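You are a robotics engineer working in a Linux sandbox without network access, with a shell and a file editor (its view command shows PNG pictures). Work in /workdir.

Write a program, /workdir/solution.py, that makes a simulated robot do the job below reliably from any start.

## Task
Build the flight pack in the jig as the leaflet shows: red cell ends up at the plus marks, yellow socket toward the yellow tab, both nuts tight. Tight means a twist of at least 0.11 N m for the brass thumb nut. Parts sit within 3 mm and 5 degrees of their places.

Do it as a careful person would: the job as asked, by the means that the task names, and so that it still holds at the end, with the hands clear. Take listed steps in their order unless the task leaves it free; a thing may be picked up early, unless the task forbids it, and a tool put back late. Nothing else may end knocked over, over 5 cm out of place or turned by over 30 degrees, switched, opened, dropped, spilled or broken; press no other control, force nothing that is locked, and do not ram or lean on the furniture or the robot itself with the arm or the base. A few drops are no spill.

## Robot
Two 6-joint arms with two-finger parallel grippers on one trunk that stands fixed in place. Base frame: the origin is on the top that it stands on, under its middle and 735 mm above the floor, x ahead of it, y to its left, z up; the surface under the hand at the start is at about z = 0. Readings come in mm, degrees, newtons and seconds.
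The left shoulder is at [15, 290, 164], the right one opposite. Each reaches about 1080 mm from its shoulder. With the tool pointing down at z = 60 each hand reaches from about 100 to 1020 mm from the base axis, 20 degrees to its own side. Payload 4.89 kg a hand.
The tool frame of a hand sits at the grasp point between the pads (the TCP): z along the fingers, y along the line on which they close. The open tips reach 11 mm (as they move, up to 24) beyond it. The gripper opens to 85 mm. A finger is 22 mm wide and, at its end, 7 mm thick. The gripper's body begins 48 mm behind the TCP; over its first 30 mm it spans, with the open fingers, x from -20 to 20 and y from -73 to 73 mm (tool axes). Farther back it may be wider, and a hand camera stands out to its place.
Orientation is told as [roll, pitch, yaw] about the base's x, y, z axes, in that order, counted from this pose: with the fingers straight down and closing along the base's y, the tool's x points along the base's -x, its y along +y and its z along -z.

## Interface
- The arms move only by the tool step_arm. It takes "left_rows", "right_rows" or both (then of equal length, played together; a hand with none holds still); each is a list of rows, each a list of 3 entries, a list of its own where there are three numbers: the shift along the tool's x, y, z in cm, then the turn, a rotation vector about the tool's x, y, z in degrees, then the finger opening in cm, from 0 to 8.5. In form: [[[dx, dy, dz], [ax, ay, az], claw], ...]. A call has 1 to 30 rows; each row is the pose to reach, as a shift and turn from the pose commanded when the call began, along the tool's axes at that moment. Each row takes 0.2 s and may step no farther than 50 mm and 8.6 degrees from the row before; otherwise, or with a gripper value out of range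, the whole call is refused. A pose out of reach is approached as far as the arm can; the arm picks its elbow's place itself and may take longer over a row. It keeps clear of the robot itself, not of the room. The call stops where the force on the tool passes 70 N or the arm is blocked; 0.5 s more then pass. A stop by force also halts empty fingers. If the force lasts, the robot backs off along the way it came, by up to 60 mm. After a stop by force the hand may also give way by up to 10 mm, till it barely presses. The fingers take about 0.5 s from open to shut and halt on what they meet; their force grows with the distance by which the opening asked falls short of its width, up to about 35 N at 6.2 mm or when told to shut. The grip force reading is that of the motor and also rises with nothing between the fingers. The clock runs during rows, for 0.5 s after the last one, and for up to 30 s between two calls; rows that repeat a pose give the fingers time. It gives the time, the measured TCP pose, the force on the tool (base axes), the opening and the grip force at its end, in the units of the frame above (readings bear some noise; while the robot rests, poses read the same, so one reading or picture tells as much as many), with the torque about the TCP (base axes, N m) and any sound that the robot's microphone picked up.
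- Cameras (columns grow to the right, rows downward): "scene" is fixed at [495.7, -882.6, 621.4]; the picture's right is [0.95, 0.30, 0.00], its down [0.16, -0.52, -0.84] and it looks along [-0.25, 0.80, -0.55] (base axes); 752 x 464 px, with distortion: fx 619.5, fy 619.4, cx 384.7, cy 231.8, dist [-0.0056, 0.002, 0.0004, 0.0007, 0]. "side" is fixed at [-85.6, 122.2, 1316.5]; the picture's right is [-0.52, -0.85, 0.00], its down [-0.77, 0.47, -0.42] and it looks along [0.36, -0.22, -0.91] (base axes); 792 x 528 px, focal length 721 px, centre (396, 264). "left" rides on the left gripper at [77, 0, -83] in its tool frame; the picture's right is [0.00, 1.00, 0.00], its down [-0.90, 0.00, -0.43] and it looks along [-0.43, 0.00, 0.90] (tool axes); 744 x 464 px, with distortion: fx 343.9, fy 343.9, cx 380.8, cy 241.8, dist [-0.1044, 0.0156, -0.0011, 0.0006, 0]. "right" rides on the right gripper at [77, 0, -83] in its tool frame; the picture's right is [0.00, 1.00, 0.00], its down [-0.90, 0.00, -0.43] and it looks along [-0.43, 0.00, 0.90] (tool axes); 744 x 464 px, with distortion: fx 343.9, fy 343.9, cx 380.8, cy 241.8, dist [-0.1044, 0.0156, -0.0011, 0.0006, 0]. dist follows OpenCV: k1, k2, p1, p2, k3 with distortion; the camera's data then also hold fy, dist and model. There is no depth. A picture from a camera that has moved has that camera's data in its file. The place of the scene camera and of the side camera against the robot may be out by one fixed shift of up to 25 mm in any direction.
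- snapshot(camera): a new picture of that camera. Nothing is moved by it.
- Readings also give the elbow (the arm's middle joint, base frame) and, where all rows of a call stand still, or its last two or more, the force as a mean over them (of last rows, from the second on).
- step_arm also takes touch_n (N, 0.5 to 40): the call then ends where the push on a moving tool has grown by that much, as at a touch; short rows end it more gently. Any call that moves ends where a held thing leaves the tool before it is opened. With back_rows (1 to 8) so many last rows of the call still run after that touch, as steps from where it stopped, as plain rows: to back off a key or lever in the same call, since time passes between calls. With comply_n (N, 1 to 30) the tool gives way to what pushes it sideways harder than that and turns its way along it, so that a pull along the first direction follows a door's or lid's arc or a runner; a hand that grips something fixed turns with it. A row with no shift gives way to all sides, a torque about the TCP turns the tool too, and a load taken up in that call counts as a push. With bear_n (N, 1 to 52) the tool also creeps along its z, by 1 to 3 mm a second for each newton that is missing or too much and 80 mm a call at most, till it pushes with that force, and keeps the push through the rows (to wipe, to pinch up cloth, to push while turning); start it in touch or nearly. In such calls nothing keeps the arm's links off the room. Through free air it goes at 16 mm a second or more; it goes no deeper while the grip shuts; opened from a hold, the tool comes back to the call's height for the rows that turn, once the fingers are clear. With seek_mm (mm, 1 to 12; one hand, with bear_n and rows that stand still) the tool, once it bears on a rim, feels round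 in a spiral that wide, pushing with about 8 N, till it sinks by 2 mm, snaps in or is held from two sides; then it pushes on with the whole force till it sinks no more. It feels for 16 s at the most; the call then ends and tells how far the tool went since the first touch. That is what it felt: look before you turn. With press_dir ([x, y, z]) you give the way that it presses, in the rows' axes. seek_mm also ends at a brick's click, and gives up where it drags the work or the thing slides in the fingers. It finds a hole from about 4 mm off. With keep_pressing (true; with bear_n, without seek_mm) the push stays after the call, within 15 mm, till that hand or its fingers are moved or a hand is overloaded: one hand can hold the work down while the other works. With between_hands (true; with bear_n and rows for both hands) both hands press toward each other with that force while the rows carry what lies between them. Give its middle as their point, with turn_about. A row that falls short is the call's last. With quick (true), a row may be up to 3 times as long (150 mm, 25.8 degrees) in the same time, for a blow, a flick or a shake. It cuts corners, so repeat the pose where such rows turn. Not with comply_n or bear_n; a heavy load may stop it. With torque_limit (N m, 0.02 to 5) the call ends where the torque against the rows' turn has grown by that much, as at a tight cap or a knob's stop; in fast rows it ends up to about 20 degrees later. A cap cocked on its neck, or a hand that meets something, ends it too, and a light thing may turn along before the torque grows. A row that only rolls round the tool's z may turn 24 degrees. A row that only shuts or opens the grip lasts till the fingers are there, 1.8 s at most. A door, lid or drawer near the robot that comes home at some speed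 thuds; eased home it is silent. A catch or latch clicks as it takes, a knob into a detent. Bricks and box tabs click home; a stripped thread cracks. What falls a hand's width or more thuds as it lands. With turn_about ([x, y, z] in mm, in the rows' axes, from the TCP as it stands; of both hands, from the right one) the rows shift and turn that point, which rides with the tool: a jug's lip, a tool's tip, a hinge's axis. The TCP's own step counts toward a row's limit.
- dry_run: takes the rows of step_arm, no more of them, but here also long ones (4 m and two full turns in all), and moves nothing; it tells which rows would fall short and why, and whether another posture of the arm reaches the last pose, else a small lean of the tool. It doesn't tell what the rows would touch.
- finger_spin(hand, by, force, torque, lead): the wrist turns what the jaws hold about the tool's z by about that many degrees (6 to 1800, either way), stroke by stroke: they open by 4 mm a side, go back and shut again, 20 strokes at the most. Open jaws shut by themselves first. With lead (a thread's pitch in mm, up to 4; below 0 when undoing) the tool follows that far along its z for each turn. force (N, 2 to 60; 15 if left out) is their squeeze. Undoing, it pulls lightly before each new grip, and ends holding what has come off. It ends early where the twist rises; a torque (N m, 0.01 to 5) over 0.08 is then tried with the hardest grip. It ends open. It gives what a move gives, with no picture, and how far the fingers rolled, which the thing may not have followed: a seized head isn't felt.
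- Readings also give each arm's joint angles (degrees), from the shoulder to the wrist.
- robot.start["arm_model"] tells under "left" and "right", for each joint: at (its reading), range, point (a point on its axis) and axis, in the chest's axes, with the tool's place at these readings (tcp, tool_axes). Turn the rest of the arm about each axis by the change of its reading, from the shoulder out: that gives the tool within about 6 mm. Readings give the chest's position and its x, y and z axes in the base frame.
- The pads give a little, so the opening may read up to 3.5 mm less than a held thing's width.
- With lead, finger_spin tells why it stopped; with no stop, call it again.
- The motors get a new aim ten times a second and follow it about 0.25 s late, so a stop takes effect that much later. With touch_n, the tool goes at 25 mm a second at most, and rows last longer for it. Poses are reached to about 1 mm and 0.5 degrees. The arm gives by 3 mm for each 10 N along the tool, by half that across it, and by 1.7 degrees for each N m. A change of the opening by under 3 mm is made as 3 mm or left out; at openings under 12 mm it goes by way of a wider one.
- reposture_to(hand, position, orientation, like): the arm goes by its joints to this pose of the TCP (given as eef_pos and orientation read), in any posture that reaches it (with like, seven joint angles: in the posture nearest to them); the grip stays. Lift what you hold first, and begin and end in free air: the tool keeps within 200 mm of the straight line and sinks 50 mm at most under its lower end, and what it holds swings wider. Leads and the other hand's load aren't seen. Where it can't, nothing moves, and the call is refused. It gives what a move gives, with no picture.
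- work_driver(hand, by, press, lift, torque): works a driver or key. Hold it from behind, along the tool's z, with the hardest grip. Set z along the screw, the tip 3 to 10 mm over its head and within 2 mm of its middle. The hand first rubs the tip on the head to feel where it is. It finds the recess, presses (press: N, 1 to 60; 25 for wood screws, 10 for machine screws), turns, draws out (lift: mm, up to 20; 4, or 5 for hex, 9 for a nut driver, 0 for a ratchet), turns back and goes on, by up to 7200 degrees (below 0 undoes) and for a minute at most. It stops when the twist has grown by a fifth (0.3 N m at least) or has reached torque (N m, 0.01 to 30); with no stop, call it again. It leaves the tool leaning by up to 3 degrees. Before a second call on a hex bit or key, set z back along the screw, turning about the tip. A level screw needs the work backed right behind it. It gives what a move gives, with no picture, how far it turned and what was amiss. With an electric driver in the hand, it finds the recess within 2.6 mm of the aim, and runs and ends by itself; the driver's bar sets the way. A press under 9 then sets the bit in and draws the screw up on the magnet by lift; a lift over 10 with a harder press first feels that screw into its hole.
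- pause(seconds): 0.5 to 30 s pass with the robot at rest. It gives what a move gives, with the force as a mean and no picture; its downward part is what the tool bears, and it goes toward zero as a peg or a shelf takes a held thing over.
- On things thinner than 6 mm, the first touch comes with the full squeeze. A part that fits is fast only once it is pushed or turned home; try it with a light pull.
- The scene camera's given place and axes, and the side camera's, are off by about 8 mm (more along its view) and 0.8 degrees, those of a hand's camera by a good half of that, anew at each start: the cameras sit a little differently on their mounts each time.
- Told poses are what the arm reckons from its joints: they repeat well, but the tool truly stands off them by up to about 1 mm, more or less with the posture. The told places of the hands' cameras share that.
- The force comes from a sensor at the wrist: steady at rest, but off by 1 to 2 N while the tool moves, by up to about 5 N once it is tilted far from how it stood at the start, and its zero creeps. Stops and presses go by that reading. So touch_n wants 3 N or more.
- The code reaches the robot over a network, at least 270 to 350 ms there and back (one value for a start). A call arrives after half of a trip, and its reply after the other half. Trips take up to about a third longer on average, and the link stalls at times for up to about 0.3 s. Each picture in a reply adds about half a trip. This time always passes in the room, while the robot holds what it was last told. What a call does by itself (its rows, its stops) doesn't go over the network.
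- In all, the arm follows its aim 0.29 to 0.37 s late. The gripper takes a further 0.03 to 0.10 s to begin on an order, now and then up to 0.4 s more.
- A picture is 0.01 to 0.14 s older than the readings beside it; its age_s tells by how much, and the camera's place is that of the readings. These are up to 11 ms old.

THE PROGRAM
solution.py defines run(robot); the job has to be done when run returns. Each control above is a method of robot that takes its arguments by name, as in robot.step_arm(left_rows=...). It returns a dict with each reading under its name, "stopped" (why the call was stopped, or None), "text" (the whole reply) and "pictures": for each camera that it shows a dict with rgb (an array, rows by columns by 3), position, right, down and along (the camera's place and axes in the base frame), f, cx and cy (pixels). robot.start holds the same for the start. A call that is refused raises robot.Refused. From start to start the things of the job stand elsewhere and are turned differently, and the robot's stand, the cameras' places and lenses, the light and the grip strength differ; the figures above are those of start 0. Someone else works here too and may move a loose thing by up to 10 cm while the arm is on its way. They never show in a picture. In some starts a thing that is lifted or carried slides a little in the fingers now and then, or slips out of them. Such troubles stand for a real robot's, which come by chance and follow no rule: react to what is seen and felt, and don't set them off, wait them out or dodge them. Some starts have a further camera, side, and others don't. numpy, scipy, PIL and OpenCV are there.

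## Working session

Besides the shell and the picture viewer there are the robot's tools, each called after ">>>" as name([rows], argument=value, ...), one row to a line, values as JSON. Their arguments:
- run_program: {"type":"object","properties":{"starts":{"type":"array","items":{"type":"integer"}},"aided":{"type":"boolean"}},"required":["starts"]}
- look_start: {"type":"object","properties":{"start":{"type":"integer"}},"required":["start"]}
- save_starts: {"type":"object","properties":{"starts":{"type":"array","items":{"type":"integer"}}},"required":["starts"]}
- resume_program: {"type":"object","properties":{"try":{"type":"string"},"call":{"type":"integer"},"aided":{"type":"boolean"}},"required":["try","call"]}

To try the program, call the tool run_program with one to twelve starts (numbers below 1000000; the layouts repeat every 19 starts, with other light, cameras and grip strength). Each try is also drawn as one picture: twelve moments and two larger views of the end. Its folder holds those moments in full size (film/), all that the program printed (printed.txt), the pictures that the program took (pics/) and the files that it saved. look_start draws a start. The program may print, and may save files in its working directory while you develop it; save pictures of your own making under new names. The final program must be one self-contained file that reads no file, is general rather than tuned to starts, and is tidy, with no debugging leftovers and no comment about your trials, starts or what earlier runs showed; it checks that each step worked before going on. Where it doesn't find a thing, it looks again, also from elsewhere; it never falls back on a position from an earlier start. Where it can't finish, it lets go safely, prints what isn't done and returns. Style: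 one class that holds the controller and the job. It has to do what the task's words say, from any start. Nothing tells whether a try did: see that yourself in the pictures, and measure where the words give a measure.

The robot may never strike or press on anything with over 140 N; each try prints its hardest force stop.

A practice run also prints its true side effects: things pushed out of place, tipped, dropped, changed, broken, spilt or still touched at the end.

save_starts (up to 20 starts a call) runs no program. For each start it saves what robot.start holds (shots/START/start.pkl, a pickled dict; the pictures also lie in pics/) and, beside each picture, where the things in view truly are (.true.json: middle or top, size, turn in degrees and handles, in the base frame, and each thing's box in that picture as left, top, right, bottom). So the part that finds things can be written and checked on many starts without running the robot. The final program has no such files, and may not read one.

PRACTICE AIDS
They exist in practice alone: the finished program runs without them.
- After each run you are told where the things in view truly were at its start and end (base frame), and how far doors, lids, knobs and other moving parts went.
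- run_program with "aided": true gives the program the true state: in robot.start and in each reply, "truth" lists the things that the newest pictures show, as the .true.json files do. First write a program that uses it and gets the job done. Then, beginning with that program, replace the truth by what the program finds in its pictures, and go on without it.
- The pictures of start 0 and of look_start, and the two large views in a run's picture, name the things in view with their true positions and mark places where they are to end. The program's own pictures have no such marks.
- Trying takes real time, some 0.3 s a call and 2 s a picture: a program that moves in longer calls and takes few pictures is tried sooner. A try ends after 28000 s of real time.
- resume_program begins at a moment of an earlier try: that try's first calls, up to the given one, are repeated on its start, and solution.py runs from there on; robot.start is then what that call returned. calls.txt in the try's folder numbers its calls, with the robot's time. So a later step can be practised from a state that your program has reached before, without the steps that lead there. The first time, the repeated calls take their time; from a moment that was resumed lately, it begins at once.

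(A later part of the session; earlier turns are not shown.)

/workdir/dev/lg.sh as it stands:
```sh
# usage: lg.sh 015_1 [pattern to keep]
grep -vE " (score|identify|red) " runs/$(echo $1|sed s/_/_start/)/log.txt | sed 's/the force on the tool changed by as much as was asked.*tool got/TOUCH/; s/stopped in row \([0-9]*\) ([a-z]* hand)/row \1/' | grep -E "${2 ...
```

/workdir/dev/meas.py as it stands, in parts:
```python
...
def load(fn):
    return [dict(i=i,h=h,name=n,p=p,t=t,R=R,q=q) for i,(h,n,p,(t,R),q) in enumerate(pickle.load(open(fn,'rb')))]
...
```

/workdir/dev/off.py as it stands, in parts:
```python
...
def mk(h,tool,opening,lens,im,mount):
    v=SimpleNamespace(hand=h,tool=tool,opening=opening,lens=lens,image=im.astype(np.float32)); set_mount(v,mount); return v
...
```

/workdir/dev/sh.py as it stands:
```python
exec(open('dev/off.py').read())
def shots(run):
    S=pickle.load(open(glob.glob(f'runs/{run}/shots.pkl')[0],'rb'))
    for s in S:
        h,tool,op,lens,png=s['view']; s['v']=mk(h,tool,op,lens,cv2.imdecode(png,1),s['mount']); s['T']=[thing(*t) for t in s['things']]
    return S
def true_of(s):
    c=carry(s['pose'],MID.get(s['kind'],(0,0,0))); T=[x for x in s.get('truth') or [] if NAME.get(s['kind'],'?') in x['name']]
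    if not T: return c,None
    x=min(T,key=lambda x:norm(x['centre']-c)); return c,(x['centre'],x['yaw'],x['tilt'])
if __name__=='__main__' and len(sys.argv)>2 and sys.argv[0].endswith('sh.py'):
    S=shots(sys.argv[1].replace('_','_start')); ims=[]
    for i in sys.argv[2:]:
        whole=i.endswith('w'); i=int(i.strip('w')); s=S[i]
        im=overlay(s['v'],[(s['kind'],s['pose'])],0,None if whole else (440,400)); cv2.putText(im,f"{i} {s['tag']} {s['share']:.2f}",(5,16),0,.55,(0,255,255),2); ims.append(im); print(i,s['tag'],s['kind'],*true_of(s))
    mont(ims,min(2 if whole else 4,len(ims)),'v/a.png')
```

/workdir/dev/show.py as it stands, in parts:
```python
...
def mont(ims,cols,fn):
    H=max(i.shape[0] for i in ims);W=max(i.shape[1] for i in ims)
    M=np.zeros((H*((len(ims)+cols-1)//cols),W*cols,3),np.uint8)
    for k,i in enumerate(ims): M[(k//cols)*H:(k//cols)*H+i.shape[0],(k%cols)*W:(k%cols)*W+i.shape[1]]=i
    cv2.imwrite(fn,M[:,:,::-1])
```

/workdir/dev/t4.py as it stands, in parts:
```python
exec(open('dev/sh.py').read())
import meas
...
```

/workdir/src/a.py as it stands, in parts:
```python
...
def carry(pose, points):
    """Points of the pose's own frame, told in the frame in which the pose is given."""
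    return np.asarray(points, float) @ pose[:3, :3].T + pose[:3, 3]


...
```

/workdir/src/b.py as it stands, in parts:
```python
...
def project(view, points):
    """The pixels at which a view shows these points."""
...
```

View /workdir/runs/030_start1024/film.png

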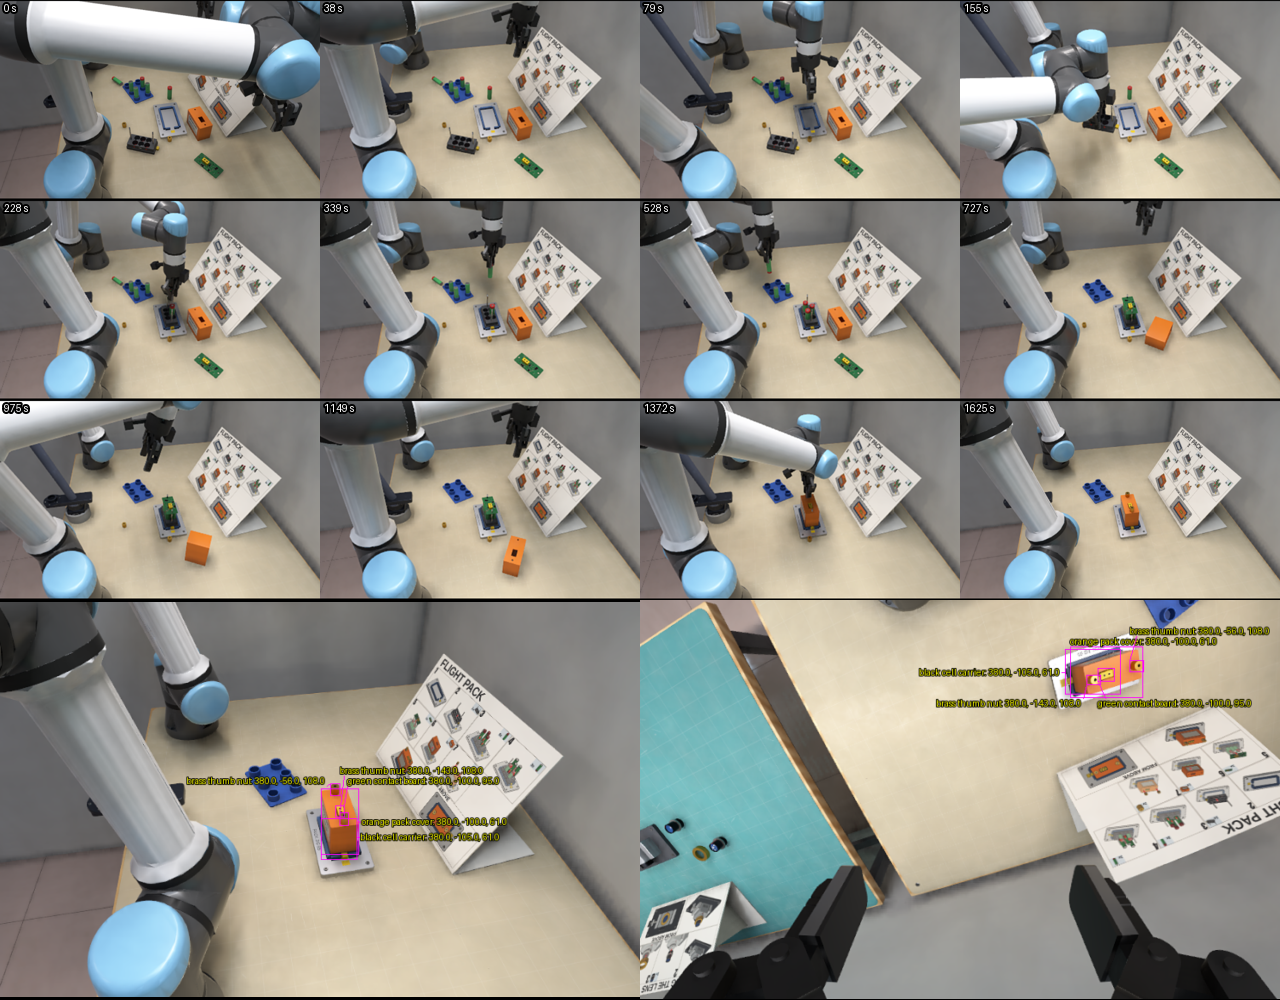

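>>> run_program(starts=[1026,1027,1028,1029,1030,1031,1032])

```text
start 1026: the program ran to its end; ended at 1103 s after 382 calls; force stops 0; side effects: none; picture: runs/031_start1026/film.png
truly, at the start (base frame, mm): black cell carrier middle [288.0, -265.0, 49.0], turned 127.0 degrees; green contact board middle [149.0, -167.0, 8.0], turned 29.0 degrees; orange pack cover middle [430.0, -348.0, 38.0], turned -137.0 degrees; green lithium cell middle [151.0, 109.0, 35.0], turned 49.0 degrees; green lithium cell middle [290.0, 135.0, 40.0], turned -40.0 degrees; green lithium cell middle [344.0, 159.0, 40.0], turned 89.0 degrees; green lithium cell middle [290.0, 83.0, 40.0], turned 60.0 degrees; green lithium cell middle [419.0, 198.0, 35.0], turned -69.0 degrees; green lithium cell middle [350.0, 83.0, 40.0], turned 160.0 degrees; brass thumb nut middle [91.0, -58.0, 9.0], turned -19.0 degrees; brass thumb nut middle [204.0, -83.0, 9.0], turned 125.0 degrees; leaflet middle [623.0, -3.0, 133.0], turned -82.0 degrees; blue cell stand middle [320.0, 135.0, 12.0], turned -90.0 degrees
truly, at the end (base frame, mm): black cell carrier middle [330.0, -105.0, 61.0], turned -91.0 degrees; green contact board middle [330.0, -100.0, 95.0], turned -90.0 degrees; orange pack cover middle [330.0, -100.0, 61.0], turned -91.0 degrees; green lithium cell middle [341.0, -100.0, 52.0], turned 58.0 degrees; green lithium cell middle [342.0, -76.0, 52.0], turned -54.0 degrees; green lithium cell middle [319.0, -77.0, 52.0], turned 32.0 degrees; green lithium cell middle [318.0, -100.0, 52.0], turned 80.0 degrees; green lithium cell middle [318.0, -123.0, 52.0], turned -152.0 degrees; green lithium cell middle [342.0, -123.0, 52.0], turned 165.0 degrees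; brass thumb nut middle [330.0, -143.0, 108.0], turned 102.0 degrees; brass thumb nut middle [330.0, -56.0, 108.0], turned 70.0 degrees
While fitting the nut: the nut has slipped out of the fingers.
The pack is built and both nuts are tight.

start 1027: the program ran to its end; ended at 1521 s after 561 calls; force stops 0; side effects: none; picture: runs/031_start1027/film.png
truly, at the start (base frame, mm): black cell carrier middle [137.0, -144.0, 49.0], turned -170.0 degrees; green contact board middle [454.0, -192.0, 8.0], turned 135.0 degrees; orange pack cover middle [390.0, -352.0, 38.0], turned 61.0 degrees; green lithium cell middle [348.0, 289.0, 35.0], turned 43.0 degrees; green lithium cell middle [255.0, 123.0, 40.0], turned -42.0 degrees; green lithium cell middle [470.0, 105.0, 35.0], turned -76.0 degrees; green lithium cell middle [253.0, 71.0, 40.0], turned 58.0 degrees; green lithium cell middle [324.0, 231.0, 10.0], turned 177.0 degrees; green lithium cell middle [313.0, 69.0, 40.0], turned 158.0 degrees; brass thumb nut middle [261.0, -88.0, 9.0], turned -151.0 degrees; brass thumb nut middle [189.0, -36.0, 9.0], turned -123.0 degrees; leaflet middle [639.0, -102.0, 133.0], turned -94.0 degrees; blue cell stand middle [285.0, 122.0, 12.0], turned -92.0 degrees
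truly, at the end (base frame, mm): black cell carrier middle [330.0, -105.0, 61.0], turned -91.0 degrees; green contact board middle [330.0, -100.0, 95.0], turned -90.0 degrees; orange pack cover middle [330.0, -100.0, 61.0], turned -90.0 degrees; green lithium cell middle [341.0, -100.0, 52.0], turned 0.0 degrees; green lithium cell middle [342.0, -77.0, 52.0], turned -58.0 degrees; green lithium cell middle [319.0, -77.0, 52.0], turned -131.0 degrees; green lithium cell middle [318.0, -100.0, 52.0], turned 72.0 degrees; green lithium cell middle [318.0, -123.0, 52.0], turned -169.0 degrees; green lithium cell middle [342.0, -123.0, 52.0], turned 145.0 degrees; brass thumb nut middle [330.0, -143.0, 108.0], turned -153.0 degrees; brass thumb nut middle [330.0, -56.0, 108.0], turned -173.0 degrees
While fitting the cover: the cover has slipped out of the fingers.
While fitting the cover: the cover is not where it was seen.
While fitting the nut: the nut is not where it was seen.
The pack is built and both nuts are tight.

start 1028: the program ran to its end; ended at 1035 s after 338 calls; force stops 0; side effects: none; picture: runs/031_start1028/film.png
truly, at the start (base frame, mm): black cell carrier middle [253.0, -118.0, 49.0], turned 7.0 degrees; green contact board middle [227.0, -223.0, 8.0], turned 70.0 degrees; orange pack cover middle [548.0, -292.0, 38.0], turned 173.0 degrees; green lithium cell middle [221.0, 408.0, 35.0], turned 132.0 degrees; green lithium cell middle [217.0, 292.0, 40.0], turned -50.0 degrees; green lithium cell middle [276.0, 281.0, 40.0], turned 0.0 degrees; green lithium cell middle [207.0, 241.0, 40.0], turned 50.0 degrees; green lithium cell middle [473.0, 413.0, 35.0], turned -58.0 degrees; green lithium cell middle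 [267.0, 230.0, 40.0], turned 150.0 degrees; brass thumb nut middle [276.0, 36.0, 9.0], turned 171.0 degrees; brass thumb nut middle [320.0, -49.0, 9.0], turned 70.0 degrees; leaflet middle [609.0, 157.0, 133.0], turned -87.0 degrees; blue cell stand middle [246.0, 286.0, 12.0], turned -100.0 degrees
truly, at the end (base frame, mm): black cell carrier middle [380.0, 45.0, 61.0], turned -91.0 degrees; green contact board middle [380.0, 50.0, 95.0], turned -90.0 degrees; orange pack cover middle [381.0, 50.0, 61.0], turned -91.0 degrees; green lithium cell middle [369.0, 27.0, 52.0], turned 137.0 degrees; green lithium cell middle [368.0, 50.0, 52.0], turned -147.0 degrees; green lithium cell middle [391.0, 50.0, 52.0], turned -48.0 degrees; green lithium cell middle [391.0, 27.0, 52.0], turned 3.0 degrees; green lithium cell middle [368.0, 73.0, 52.0], turned -151.0 degrees; green lithium cell middle [392.0, 73.0, 52.0], turned 138.0 degrees; brass thumb nut middle [380.0, 94.0, 108.0], turned 162.0 degrees; brass thumb nut middle [380.0, 7.0, 108.0], turned 42.0 degrees
The pack is built and both nuts are tight.

start 1029: the program ran to its end; ended at 1096 s after 375 calls; force stops 0; side effects: none; picture: runs/031_start1029/film.png
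truly, at the start (base frame, mm): black cell carrier middle [227.0, -222.0, 49.0], turned -61.0 degrees; green contact board middle [426.0, -455.0, 8.0], turned -142.0 degrees; orange pack cover middle [358.0, -276.0, 38.0], turned 22.0 degrees; green lithium cell middle [174.0, 155.0, 35.0], turned 172.0 degrees; green lithium cell middle [304.0, 101.0, 40.0], turned -62.0 degrees; green lithium cell middle [360.0, 79.0, 40.0], turned -12.0 degrees; green lithium cell middle [285.0, 53.0, 40.0], turned 38.0 degrees; green lithium cell middle [544.0, 119.0, 35.0], turned 135.0 degrees; green lithium cell middle [340.0, 31.0, 40.0], turned 138.0 degrees; brass thumb nut middle [214.0, -25.0, 9.0], turned 3.0 degrees; brass thumb nut middle [164.0, 15.0, 9.0], turned -101.0 degrees; leaflet middle [628.0, -153.0, 133.0], turned -92.0 degrees; blue cell stand middle [332.0, 90.0, 12.0], turned -112.0 degrees
truly, at the end (base frame, mm): black cell carrier middle [330.0, -105.0, 61.0], turned -90.0 degrees; green contact board middle [330.0, -100.0, 95.0], turned -90.0 degrees; orange pack cover middle [330.0, -100.0, 61.0], turned -91.0 degrees; green lithium cell middle [341.0, -99.0, 52.0], turned 168.0 degrees; green lithium cell middle [341.0, -77.0, 52.0], turned -79.0 degrees; green lithium cell middle [319.0, -76.0, 52.0], turned -63.0 degrees; green lithium cell middle [319.0, -100.0, 52.0], turned 61.0 degrees; green lithium cell middle [319.0, -123.0, 52.0], turned 169.0 degrees; green lithium cell middle [342.0, -123.0, 52.0], turned 146.0 degrees; brass thumb nut middle [330.0, -56.0, 108.0], turned -54.0 degrees; brass thumb nut middle [330.0, -143.0, 108.0], turned -148.0 degrees
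While fitting the red-up cell: the red-up cell has slipped out of the fingers.
The pack is built and both nuts are tight.

start 1030: the program ran to its end; ended at 958 s after 321 calls; force stops 0; side effects: none; picture: runs/031_start1030/film.png
truly, at the start (base frame, mm): black cell carrier middle [108.0, -136.0, 49.0], turned -88.0 degrees; green contact board middle [292.0, -225.0, 8.0], turned 132.0 degrees; orange pack cover middle [469.0, -186.0, 38.0], turned 135.0 degrees; green lithium cell middle [425.0, 334.0, 35.0], turned 106.0 degrees; green lithium cell middle [270.0, 183.0, 40.0], turned -25.0 degrees; green lithium cell middle [524.0, 139.0, 35.0], turned -49.0 degrees; green lithium cell middle [284.0, 133.0, 40.0], turned 75.0 degrees; green lithium cell middle [403.0, 240.0, 35.0], turned -155.0 degrees; green lithium cell middle [342.0, 149.0, 40.0], turned 175.0 degrees; brass thumb nut middle [215.0, 38.0, 9.0], turned 98.0 degrees; brass thumb nut middle [247.0, -107.0, 9.0], turned -56.0 degrees; leaflet middle [675.0, -12.0, 133.0], turned -88.0 degrees; blue cell stand middle [299.0, 191.0, 12.0], turned -75.0 degrees
truly, at the end (base frame, mm): black cell carrier middle [380.0, -55.0, 61.0], turned -91.0 degrees; green contact board middle [380.0, -50.0, 95.0], turned -90.0 degrees; orange pack cover middle [380.0, -49.0, 61.0], turned -90.0 degrees; green lithium cell middle [392.0, -50.0, 52.0], turned 61.0 degrees; green lithium cell middle [392.0, -27.0, 52.0], turned -58.0 degrees; green lithium cell middle [368.0, -73.0, 52.0], turned -131.0 degrees; green lithium cell middle [369.0, -50.0, 52.0], turned 55.0 degrees; green lithium cell middle [369.0, -27.0, 52.0], turned 137.0 degrees; green lithium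 cell middle [392.0, -73.0, 52.0], turned 115.0 degrees; brass thumb nut middle [380.0, -93.0, 108.0], turned 50.0 degrees; brass thumb nut middle [380.0, -6.0, 108.0], turned -79.0 degrees
The pack is built and both nuts are tight.

start 1031: the program ran to its end; ended at 1005 s after 341 calls; force stops 0; side effects: none; picture: runs/031_start1031/film.png
truly, at the start (base frame, mm): black cell carrier middle [123.0, -185.0, 49.0], turned -167.0 degrees; green contact board middle [433.0, -153.0, 8.0], turned -17.0 degrees; orange pack cover middle [282.0, -183.0, 38.0], turned -89.0 degrees; green lithium cell middle [254.0, 445.0, 35.0], turned -128.0 degrees; green lithium cell middle [233.0, 299.0, 40.0], turned -38.0 degrees; green lithium cell middle [478.0, 361.0, 35.0], turned 130.0 degrees; green lithium cell middle [235.0, 247.0, 40.0], turned 62.0 degrees; green lithium cell middle [360.0, 359.0, 35.0], turned -48.0 degrees; green lithium cell middle [295.0, 249.0, 40.0], turned 162.0 degrees; brass thumb nut middle [195.0, 107.0, 9.0], turned -155.0 degrees; brass thumb nut middle [315.0, 61.0, 9.0], turned -136.0 degrees; leaflet middle [650.0, 4.0, 133.0], turned -79.0 degrees
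truly, at the end (base frame, mm): black cell carrier middle [380.0, 44.0, 61.0], turned -91.0 degrees; green contact board middle [380.0, 50.0, 95.0], turned -90.0 degrees; orange pack cover middle [380.0, 50.0, 61.0], turned -91.0 degrees; green lithium cell middle [368.0, 27.0, 52.0], turned -72.0 degrees; green lithium cell middle [392.0, 26.0, 52.0], turned 41.0 degrees; green lithium cell middle [368.0, 73.0, 52.0], turned 49.0 degrees; green lithium cell middle [369.0, 50.0, 52.0], turned 33.0 degrees; green lithium cell middle [391.0, 49.0, 52.0], turned -112.0 degrees; green lithium cell middle [392.0, 73.0, 52.0], turned 138.0 degrees; brass thumb nut middle [380.0, 93.0, 108.0], turned -163.0 degrees; brass thumb nut middle [380.0, 6.0, 108.0], turned 132.0 degrees
The pack is built and both nuts are tight.

start 1032: the program ran to its end; ended at 979 s after 326 calls; force stops 0; side effects: none; picture: runs/031_start1032/film.png
truly, at the start (base frame, mm): black cell carrier middle [105.0, -144.0, 49.0], turned 103.0 degrees; green contact board middle [271.0, -176.0, 8.0], turned 15.0 degrees; orange pack cover middle [376.0, -217.0, 38.0], turned 91.0 degrees; green lithium cell middle [178.0, 165.0, 35.0], turned 165.0 degrees; green lithium cell middle [306.0, 160.0, 40.0], turned -39.0 degrees; green lithium cell middle [502.0, 142.0, 35.0], turned 54.0 degrees; green lithium cell middle [308.0, 108.0, 40.0], turned 61.0 degrees; green lithium cell middle [542.0, 239.0, 35.0], turned -27.0 degrees; green lithium cell middle [368.0, 109.0, 40.0], turned 161.0 degrees; brass thumb nut middle [261.0, 57.0, 9.0], turned 155.0 degrees; brass thumb nut middle [302.0, 6.0, 9.0], turned -111.0 degrees; leaflet middle [660.0, -158.0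, 133.0], turned -75.0 degrees; blue cell stand middle [336.0, 161.0, 12.0], turned -89.0 degrees
truly, at the end (base frame, mm): black cell carrier middle [380.0, -55.0, 61.0], turned -91.0 degrees; green contact board middle [380.0, -50.0, 95.0], turned -91.0 degrees; orange pack cover middle [380.0, -50.0, 61.0], turned -90.0 degrees; green lithium cell middle [392.0, -50.0, 52.0], turned 162.0 degrees; green lithium cell middle [392.0, -26.0, 52.0], turned -57.0 degrees; green lithium cell middle [369.0, -73.0, 52.0], turned -34.0 degrees; green lithium cell middle [368.0, -50.0, 52.0], turned 56.0 degrees; green lithium cell middle [368.0, -27.0, 52.0], turned -96.0 degrees; green lithium cell middle [392.0, -73.0, 52.0], turned 116.0 degrees; brass thumb nut middle [380.0, -6.0, 108.0], turned 125.0 degrees; brass thumb nut middle [380.0, -93.0, 108.0], turned -111.0 degrees
The pack is built and both nuts are tight.
```

```bash
cd /workdir; for r in 030_1024 031_1027; do grep -E "identify cover|discovered|sight cover|plan cover|MISHAP|aside|held cover" runs/$(echo $r|sed s/_/_start/)/log.txt | awk '/MISHAP.*cover has slipped/{f=1} f' | cut -c1-190 | head -24; echo; done
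```

```text
338 707s MISHAP RuntimeError: the cover has slipped out of the fingers ['persist', 'assemble', 'insert', 'travel', 'rise', 'shift', 'glide', 'play']
357 744s identify cover cover [ 468.7  -206.58   37.34] -126.76 180.0 0.35 [0.26 0.26 0.35 0.35]
357 744s identify cover on its side cover [ 475.92 -212.75   27.43] -126.86 90.0 0.96 [0.89 0.96 0.93 0.89]
357 744s discovered 2 cover(506,-235,-127,z28,tilt90) nut(190,-100,70) nut(359,-207,-165)
359 744s plan cover right [ 506.04 -235.37   27.5 ] tilt 45 lean 90 at [36.5 22.5 37.5] open 85 cost 230.54 1
361 771s sight cover #79 0.95 [ 0.23  0.52 -0.61  0.   -0.   -0.05]
363 776s sight cover #80 0.12 [ 1.44 -0.27  0.15  0.   -0.   -0.14]
363 776s MISHAP RuntimeError: the cover is not where it was seen ['persist', 'assemble', 'fetch', 'clear', 'pick', 'sight']
399 847s identify cover cover [ 465.61 -290.13   37.34] -126.62 180.0 0.31 [0.2  0.22 0.31 0.31]
399 847s identify cover on its side cover [ 473.72 -295.18   27.43] -126.57 90.0 0.95 [0.91 0.95 0.91 0.91]
399 847s discovered 3 cover(504,-318,-127,z27,tilt90) nut(359,-207,85) nut(189,-100,151)
401 847s plan cover right [ 503.95 -317.64   27.5 ] tilt 45 lean 90 at [36.5 22.5 37.5] open 85 cost 229.89 1
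403 884s sight cover #81 0.99 [ 0.67  0.56 -0.63 -0.   -0.   -0.11]
405 889s sight cover #82 0.97 [-0.37 -0.31  0.02  0.   -0.    0.1 ]
407 893s sight cover #83 0.98 [ 0.19  0.28  0.24 -0.    0.   -0.04]
410 897s aside [ 407.35 -281.23   55.  ] 90.0 tool tilt 45.0
452 983s identify cover cover [ 454.85 -308.54   37.34] -30.45 180.0 0.26 [0.21 0.22 0.25 0.26]
452 983s identify cover on its side cover [ 448.93 -318.35   27.43] 150.34 90.0 0.28 [0.28 0.2  0.19 0.27]
452 983s identify cover on its end cover [ 439.99 -299.88   54.97] -46.38 90.0 0.85 [0.75 0.85 0.85 0.75]
452 983s discovered 4 cover(407,-281,-46,z55,tilt90) nut(189,-100,-74) nut(359,-207,41)
454 983s plan cover right [ 407.29 -281.18   55.  ] tilt 45 lean 45 at [40.49  0.   30.49] open 71.0 cost 78.62 1
456 1017s sight cover #84 1.0 [-0.51  0.16 -0.46  0.    0.   -0.18]
458 1020s sight cover #85 0.99 [ 0.53  0.13 -0.15  0.    0.    0.11]
460 1024s sight cover #86 1.0 [-0.5   0.01  0.21 -0.   -0.   -0.04]

265 560s MISHAP RuntimeError: the cover has slipped out of the fingers ['persist', 'assemble', 'insert', 'travel', 'glide', 'play']
287 599s identify cover cover [ 416.06 -426.46   37.34] -17.9 180.0 0.47 [0.33 0.33 0.47 0.47]
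287 599s identify cover on its side cover [ 412.08 -435.43   27.43] 161.94 90.0 0.9 [0.9  0.71 0.71 0.85]
287 599s discovered 1 cover(400,-471,162,z27,tilt90) nut(189,-37,-64) nut(262,-89,-29)
289 599s plan cover right [ 400.37 -471.22   27.5 ] tilt 45 lean 90 at [27.5 22.5 37.5] open 85 cost 230.5 1
291 625s sight cover #69 1.0 [-0.07 -0.74  0.06  0.    0.    0.12]
293 630s sight cover #70 1.0 [-0.27  0.21 -0.53 -0.   -0.    0.07]
295 634s sight cover #71 1.0 [ 0.24  0.24 -0.14 -0.   -0.   -0.04]
298 638s aside [ 347.42 -281.11   55.  ] 90.0 tool tilt 45.0
339 721s identify cover cover [ 395.14 -309.77   37.34] 149.77 180.0 0.26 [0.18 0.15 0.26 0.26]
339 721s identify cover on its side cover [ 389.56 -318.13   27.57] -30.1 90.0 0.23 [0.22 0.16 0.19 0.23]
339 721s identify cover on its end cover [ 379.92 -300.71   55.03] -79.57 90.0 0.84 [0.73 0.84 0.83 0.73]
339 721s discovered 2 cover(347,-282,-80,z55,tilt90) nut(190,-37,-54) nut(263,-89,-93)
341 721s plan cover right [ 347.35 -281.8    55.  ] tilt 45 lean 45 at [-40.49   0.    30.49] open 71.0 cost 77.93 1
343 756s sight cover #72 1.0 [-0.21  0.35 -0.69  0.    0.   -0.08]
345 759s sight cover #73 1.0 [-0.15  0.08 -0.04 -0.    0.    0.03]
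347 762s sight cover #74 1.0 [ 0.2  -0.23  0.03 -0.    0.    0.02]
350 767s aside [ 379.93 -319.97    0.  ] 0.0 tool tilt 45.2
392 860s identify cover cover [ 380.76 -316.57   37.66] 89.96 0.0 0.85 [0.85 0.8  0.55 0.55]
392 860s identify cover cover [ 380.69 -316.62   37.34] 89.94 180.0 0.55 [0.44 0.4  0.55 0.55]
392 860s discovered 3 cover(381,-317,90) nut(190,-37,-54) nut(262,-89,-7)
394 860s plan cover right [ 380.7  -316.54   -0.  ] tilt 0 lean 0 at [ 0.  0. 65.] open 71.0 cost 19.95 1
396 892s sight cover #75 0.16 [-0.71 -0.2   0.    0.   -0.   -1.14]
396 892s MISHAP RuntimeError: the cover is not where it was seen ['persist', 'assemble', 'fetch', 'pick', 'sight']
```

```bash
cd /workdir && sh dev/lg.sh 031_1027 "discovered|reply" 150 | tail -5; ls v | head -60; ls pics | head; ls -S runs/00[1-3]*/ | head -30
```

```text
339 721s discovered 2 cover(347,-282,-80,z55,tilt90) nut(190,-37,-54) nut(263,-89,-93)
353 785s reply right row 29: TOUCH [ 380.5 -360.1   33.6] 54.8
392 860s discovered 3 cover(381,-317,90) nut(190,-37,-54) nut(262,-89,-7)
431 956s discovered 4 cover(446,-390,89) nut(262,-89,-2) nut(189,-37,-48)
528 1314s discovered 5 nut(263,-88,28)
a.png
b.png
layouts.txt
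m_left_0.png
m_left_1.png
m_left_2.png
m_right_0.png
m_right_1.png
m_right_2.png
m_scene_0.png
m_scene_1.png
m_scene_2.png
m_side_0.png
m_side_1.png
m_side_2.png
o1.txt
o2.txt
runs/002_start0/:
film.png
printed.txt
film
pics
solution.py
calls.txt

runs/003_start0/:
views.pkl
film.png
calls.txt
printed.txt
film
pics
solution.py
```

```bash
cd /workdir && ls runs/002_start0/pics runs/003_start0/pics | head -50; python3 - <<'E'
import cv2,glob,numpy as np
f=sorted(glob.glob('runs/002_start0/pics/*.png'))
print(len(f))
ims=[cv2.putText(cv2.resize(cv2.imread(x),(310,193)),x.split('/')[-1],(3,14),0,.5,(0,255,255),1) for x in f[:25]]
while len(ims)%5: ims.append(ims[0]*0)
cv2.imwrite('v/a.png',np.vstack([np.hstack(ims[i:i+5]) for i in range(0,len(ims),5)]))
E
```

```text
runs/002_start0/pics:
000_left.json
000_left.png
000_right.json
000_right.png
000_scene.json
000_scene.png
000_side.json
000_side.png
003_left.json
003_left.png
006_left.json
006_left.png
008_left.json
008_left.png
010_left.json
010_left.png
013_left.json
013_left.png
015_left.json
015_left.png
018_left.json
018_left.png
022_left.json
022_left.png
024_left.json
024_left.png
027_left.json
027_left.png
029_right.json
029_right.png
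032_right.json
032_right.png
034_right.json
034_right.png
037_right.json
037_right.png
039_right.json
039_right.png
042_right.json
042_right.png
044_right.json
044_right.png
049_right.json
049_right.png

runs/003_start0/pics:
000_left.json
000_left.png
000_right.json
22
```

View /workdir/v/a.png

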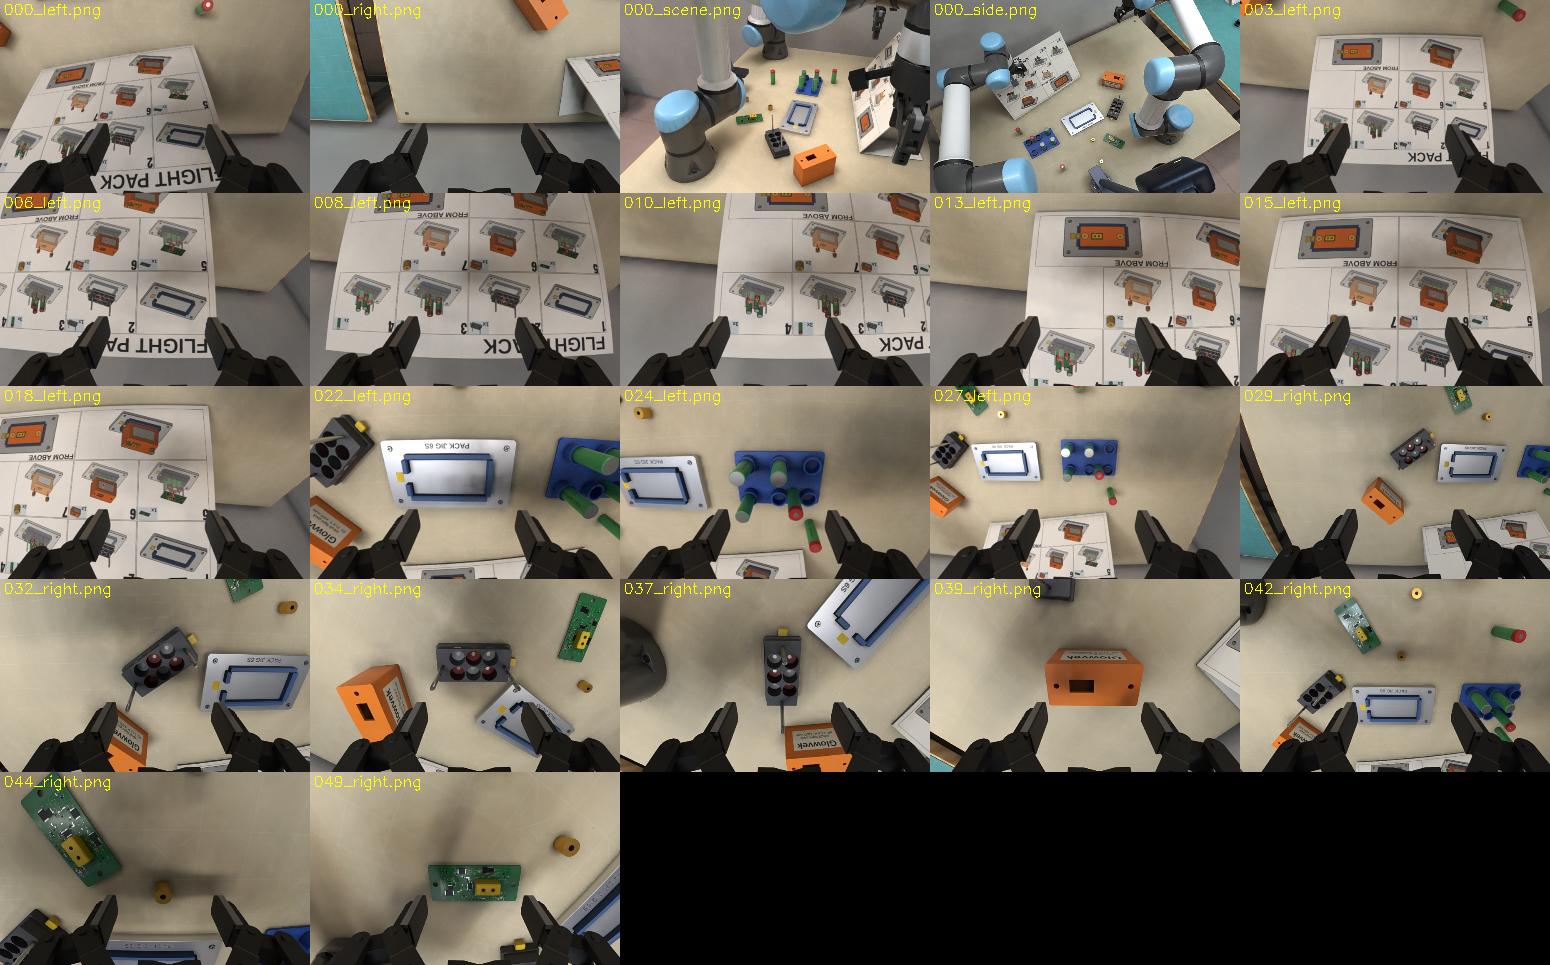

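```bash
cd /workdir && cat > dev/pol.py <<'E'
exec(open('dev/sh.py').read().split("if __name__")[0])
ims=[]
for r in sys.argv[1:]:
    S=pickle.load(open(f'runs/{r}/shots.pkl','rb'))
    s=[s for s in S if s['tag']=='check' and s['kind']=='plus'][-1]
    h,tool,op,lens,png=s['view']; v=mk(h,tool,op,lens,cv2.imdecode(png,1),s['mount'])
    c=[p for k,p,f in s['things'] if k=='carrier'][0]; uv=project(v,carry(c,[(0,0,40)]))[0]
    im=(255*(v.image/255)**.6).astype(np.uint8); z=1.4
    im=cv2.warpAffine(im,np.array([[z,0,150-z*uv[0]],[0,z,150-z*uv[1]]]),(300,300),flags=cv2.INTER_CUBIC); cv2.putText(im,r[9:],(5,16),0,.55,(0,255,255),2); ims.append(im)
mont(ims,5,'v/a.png')
E
python3 dev/pol.py $(cd runs; ls -d 030_* 031_*)
```

```text
(no output)
```

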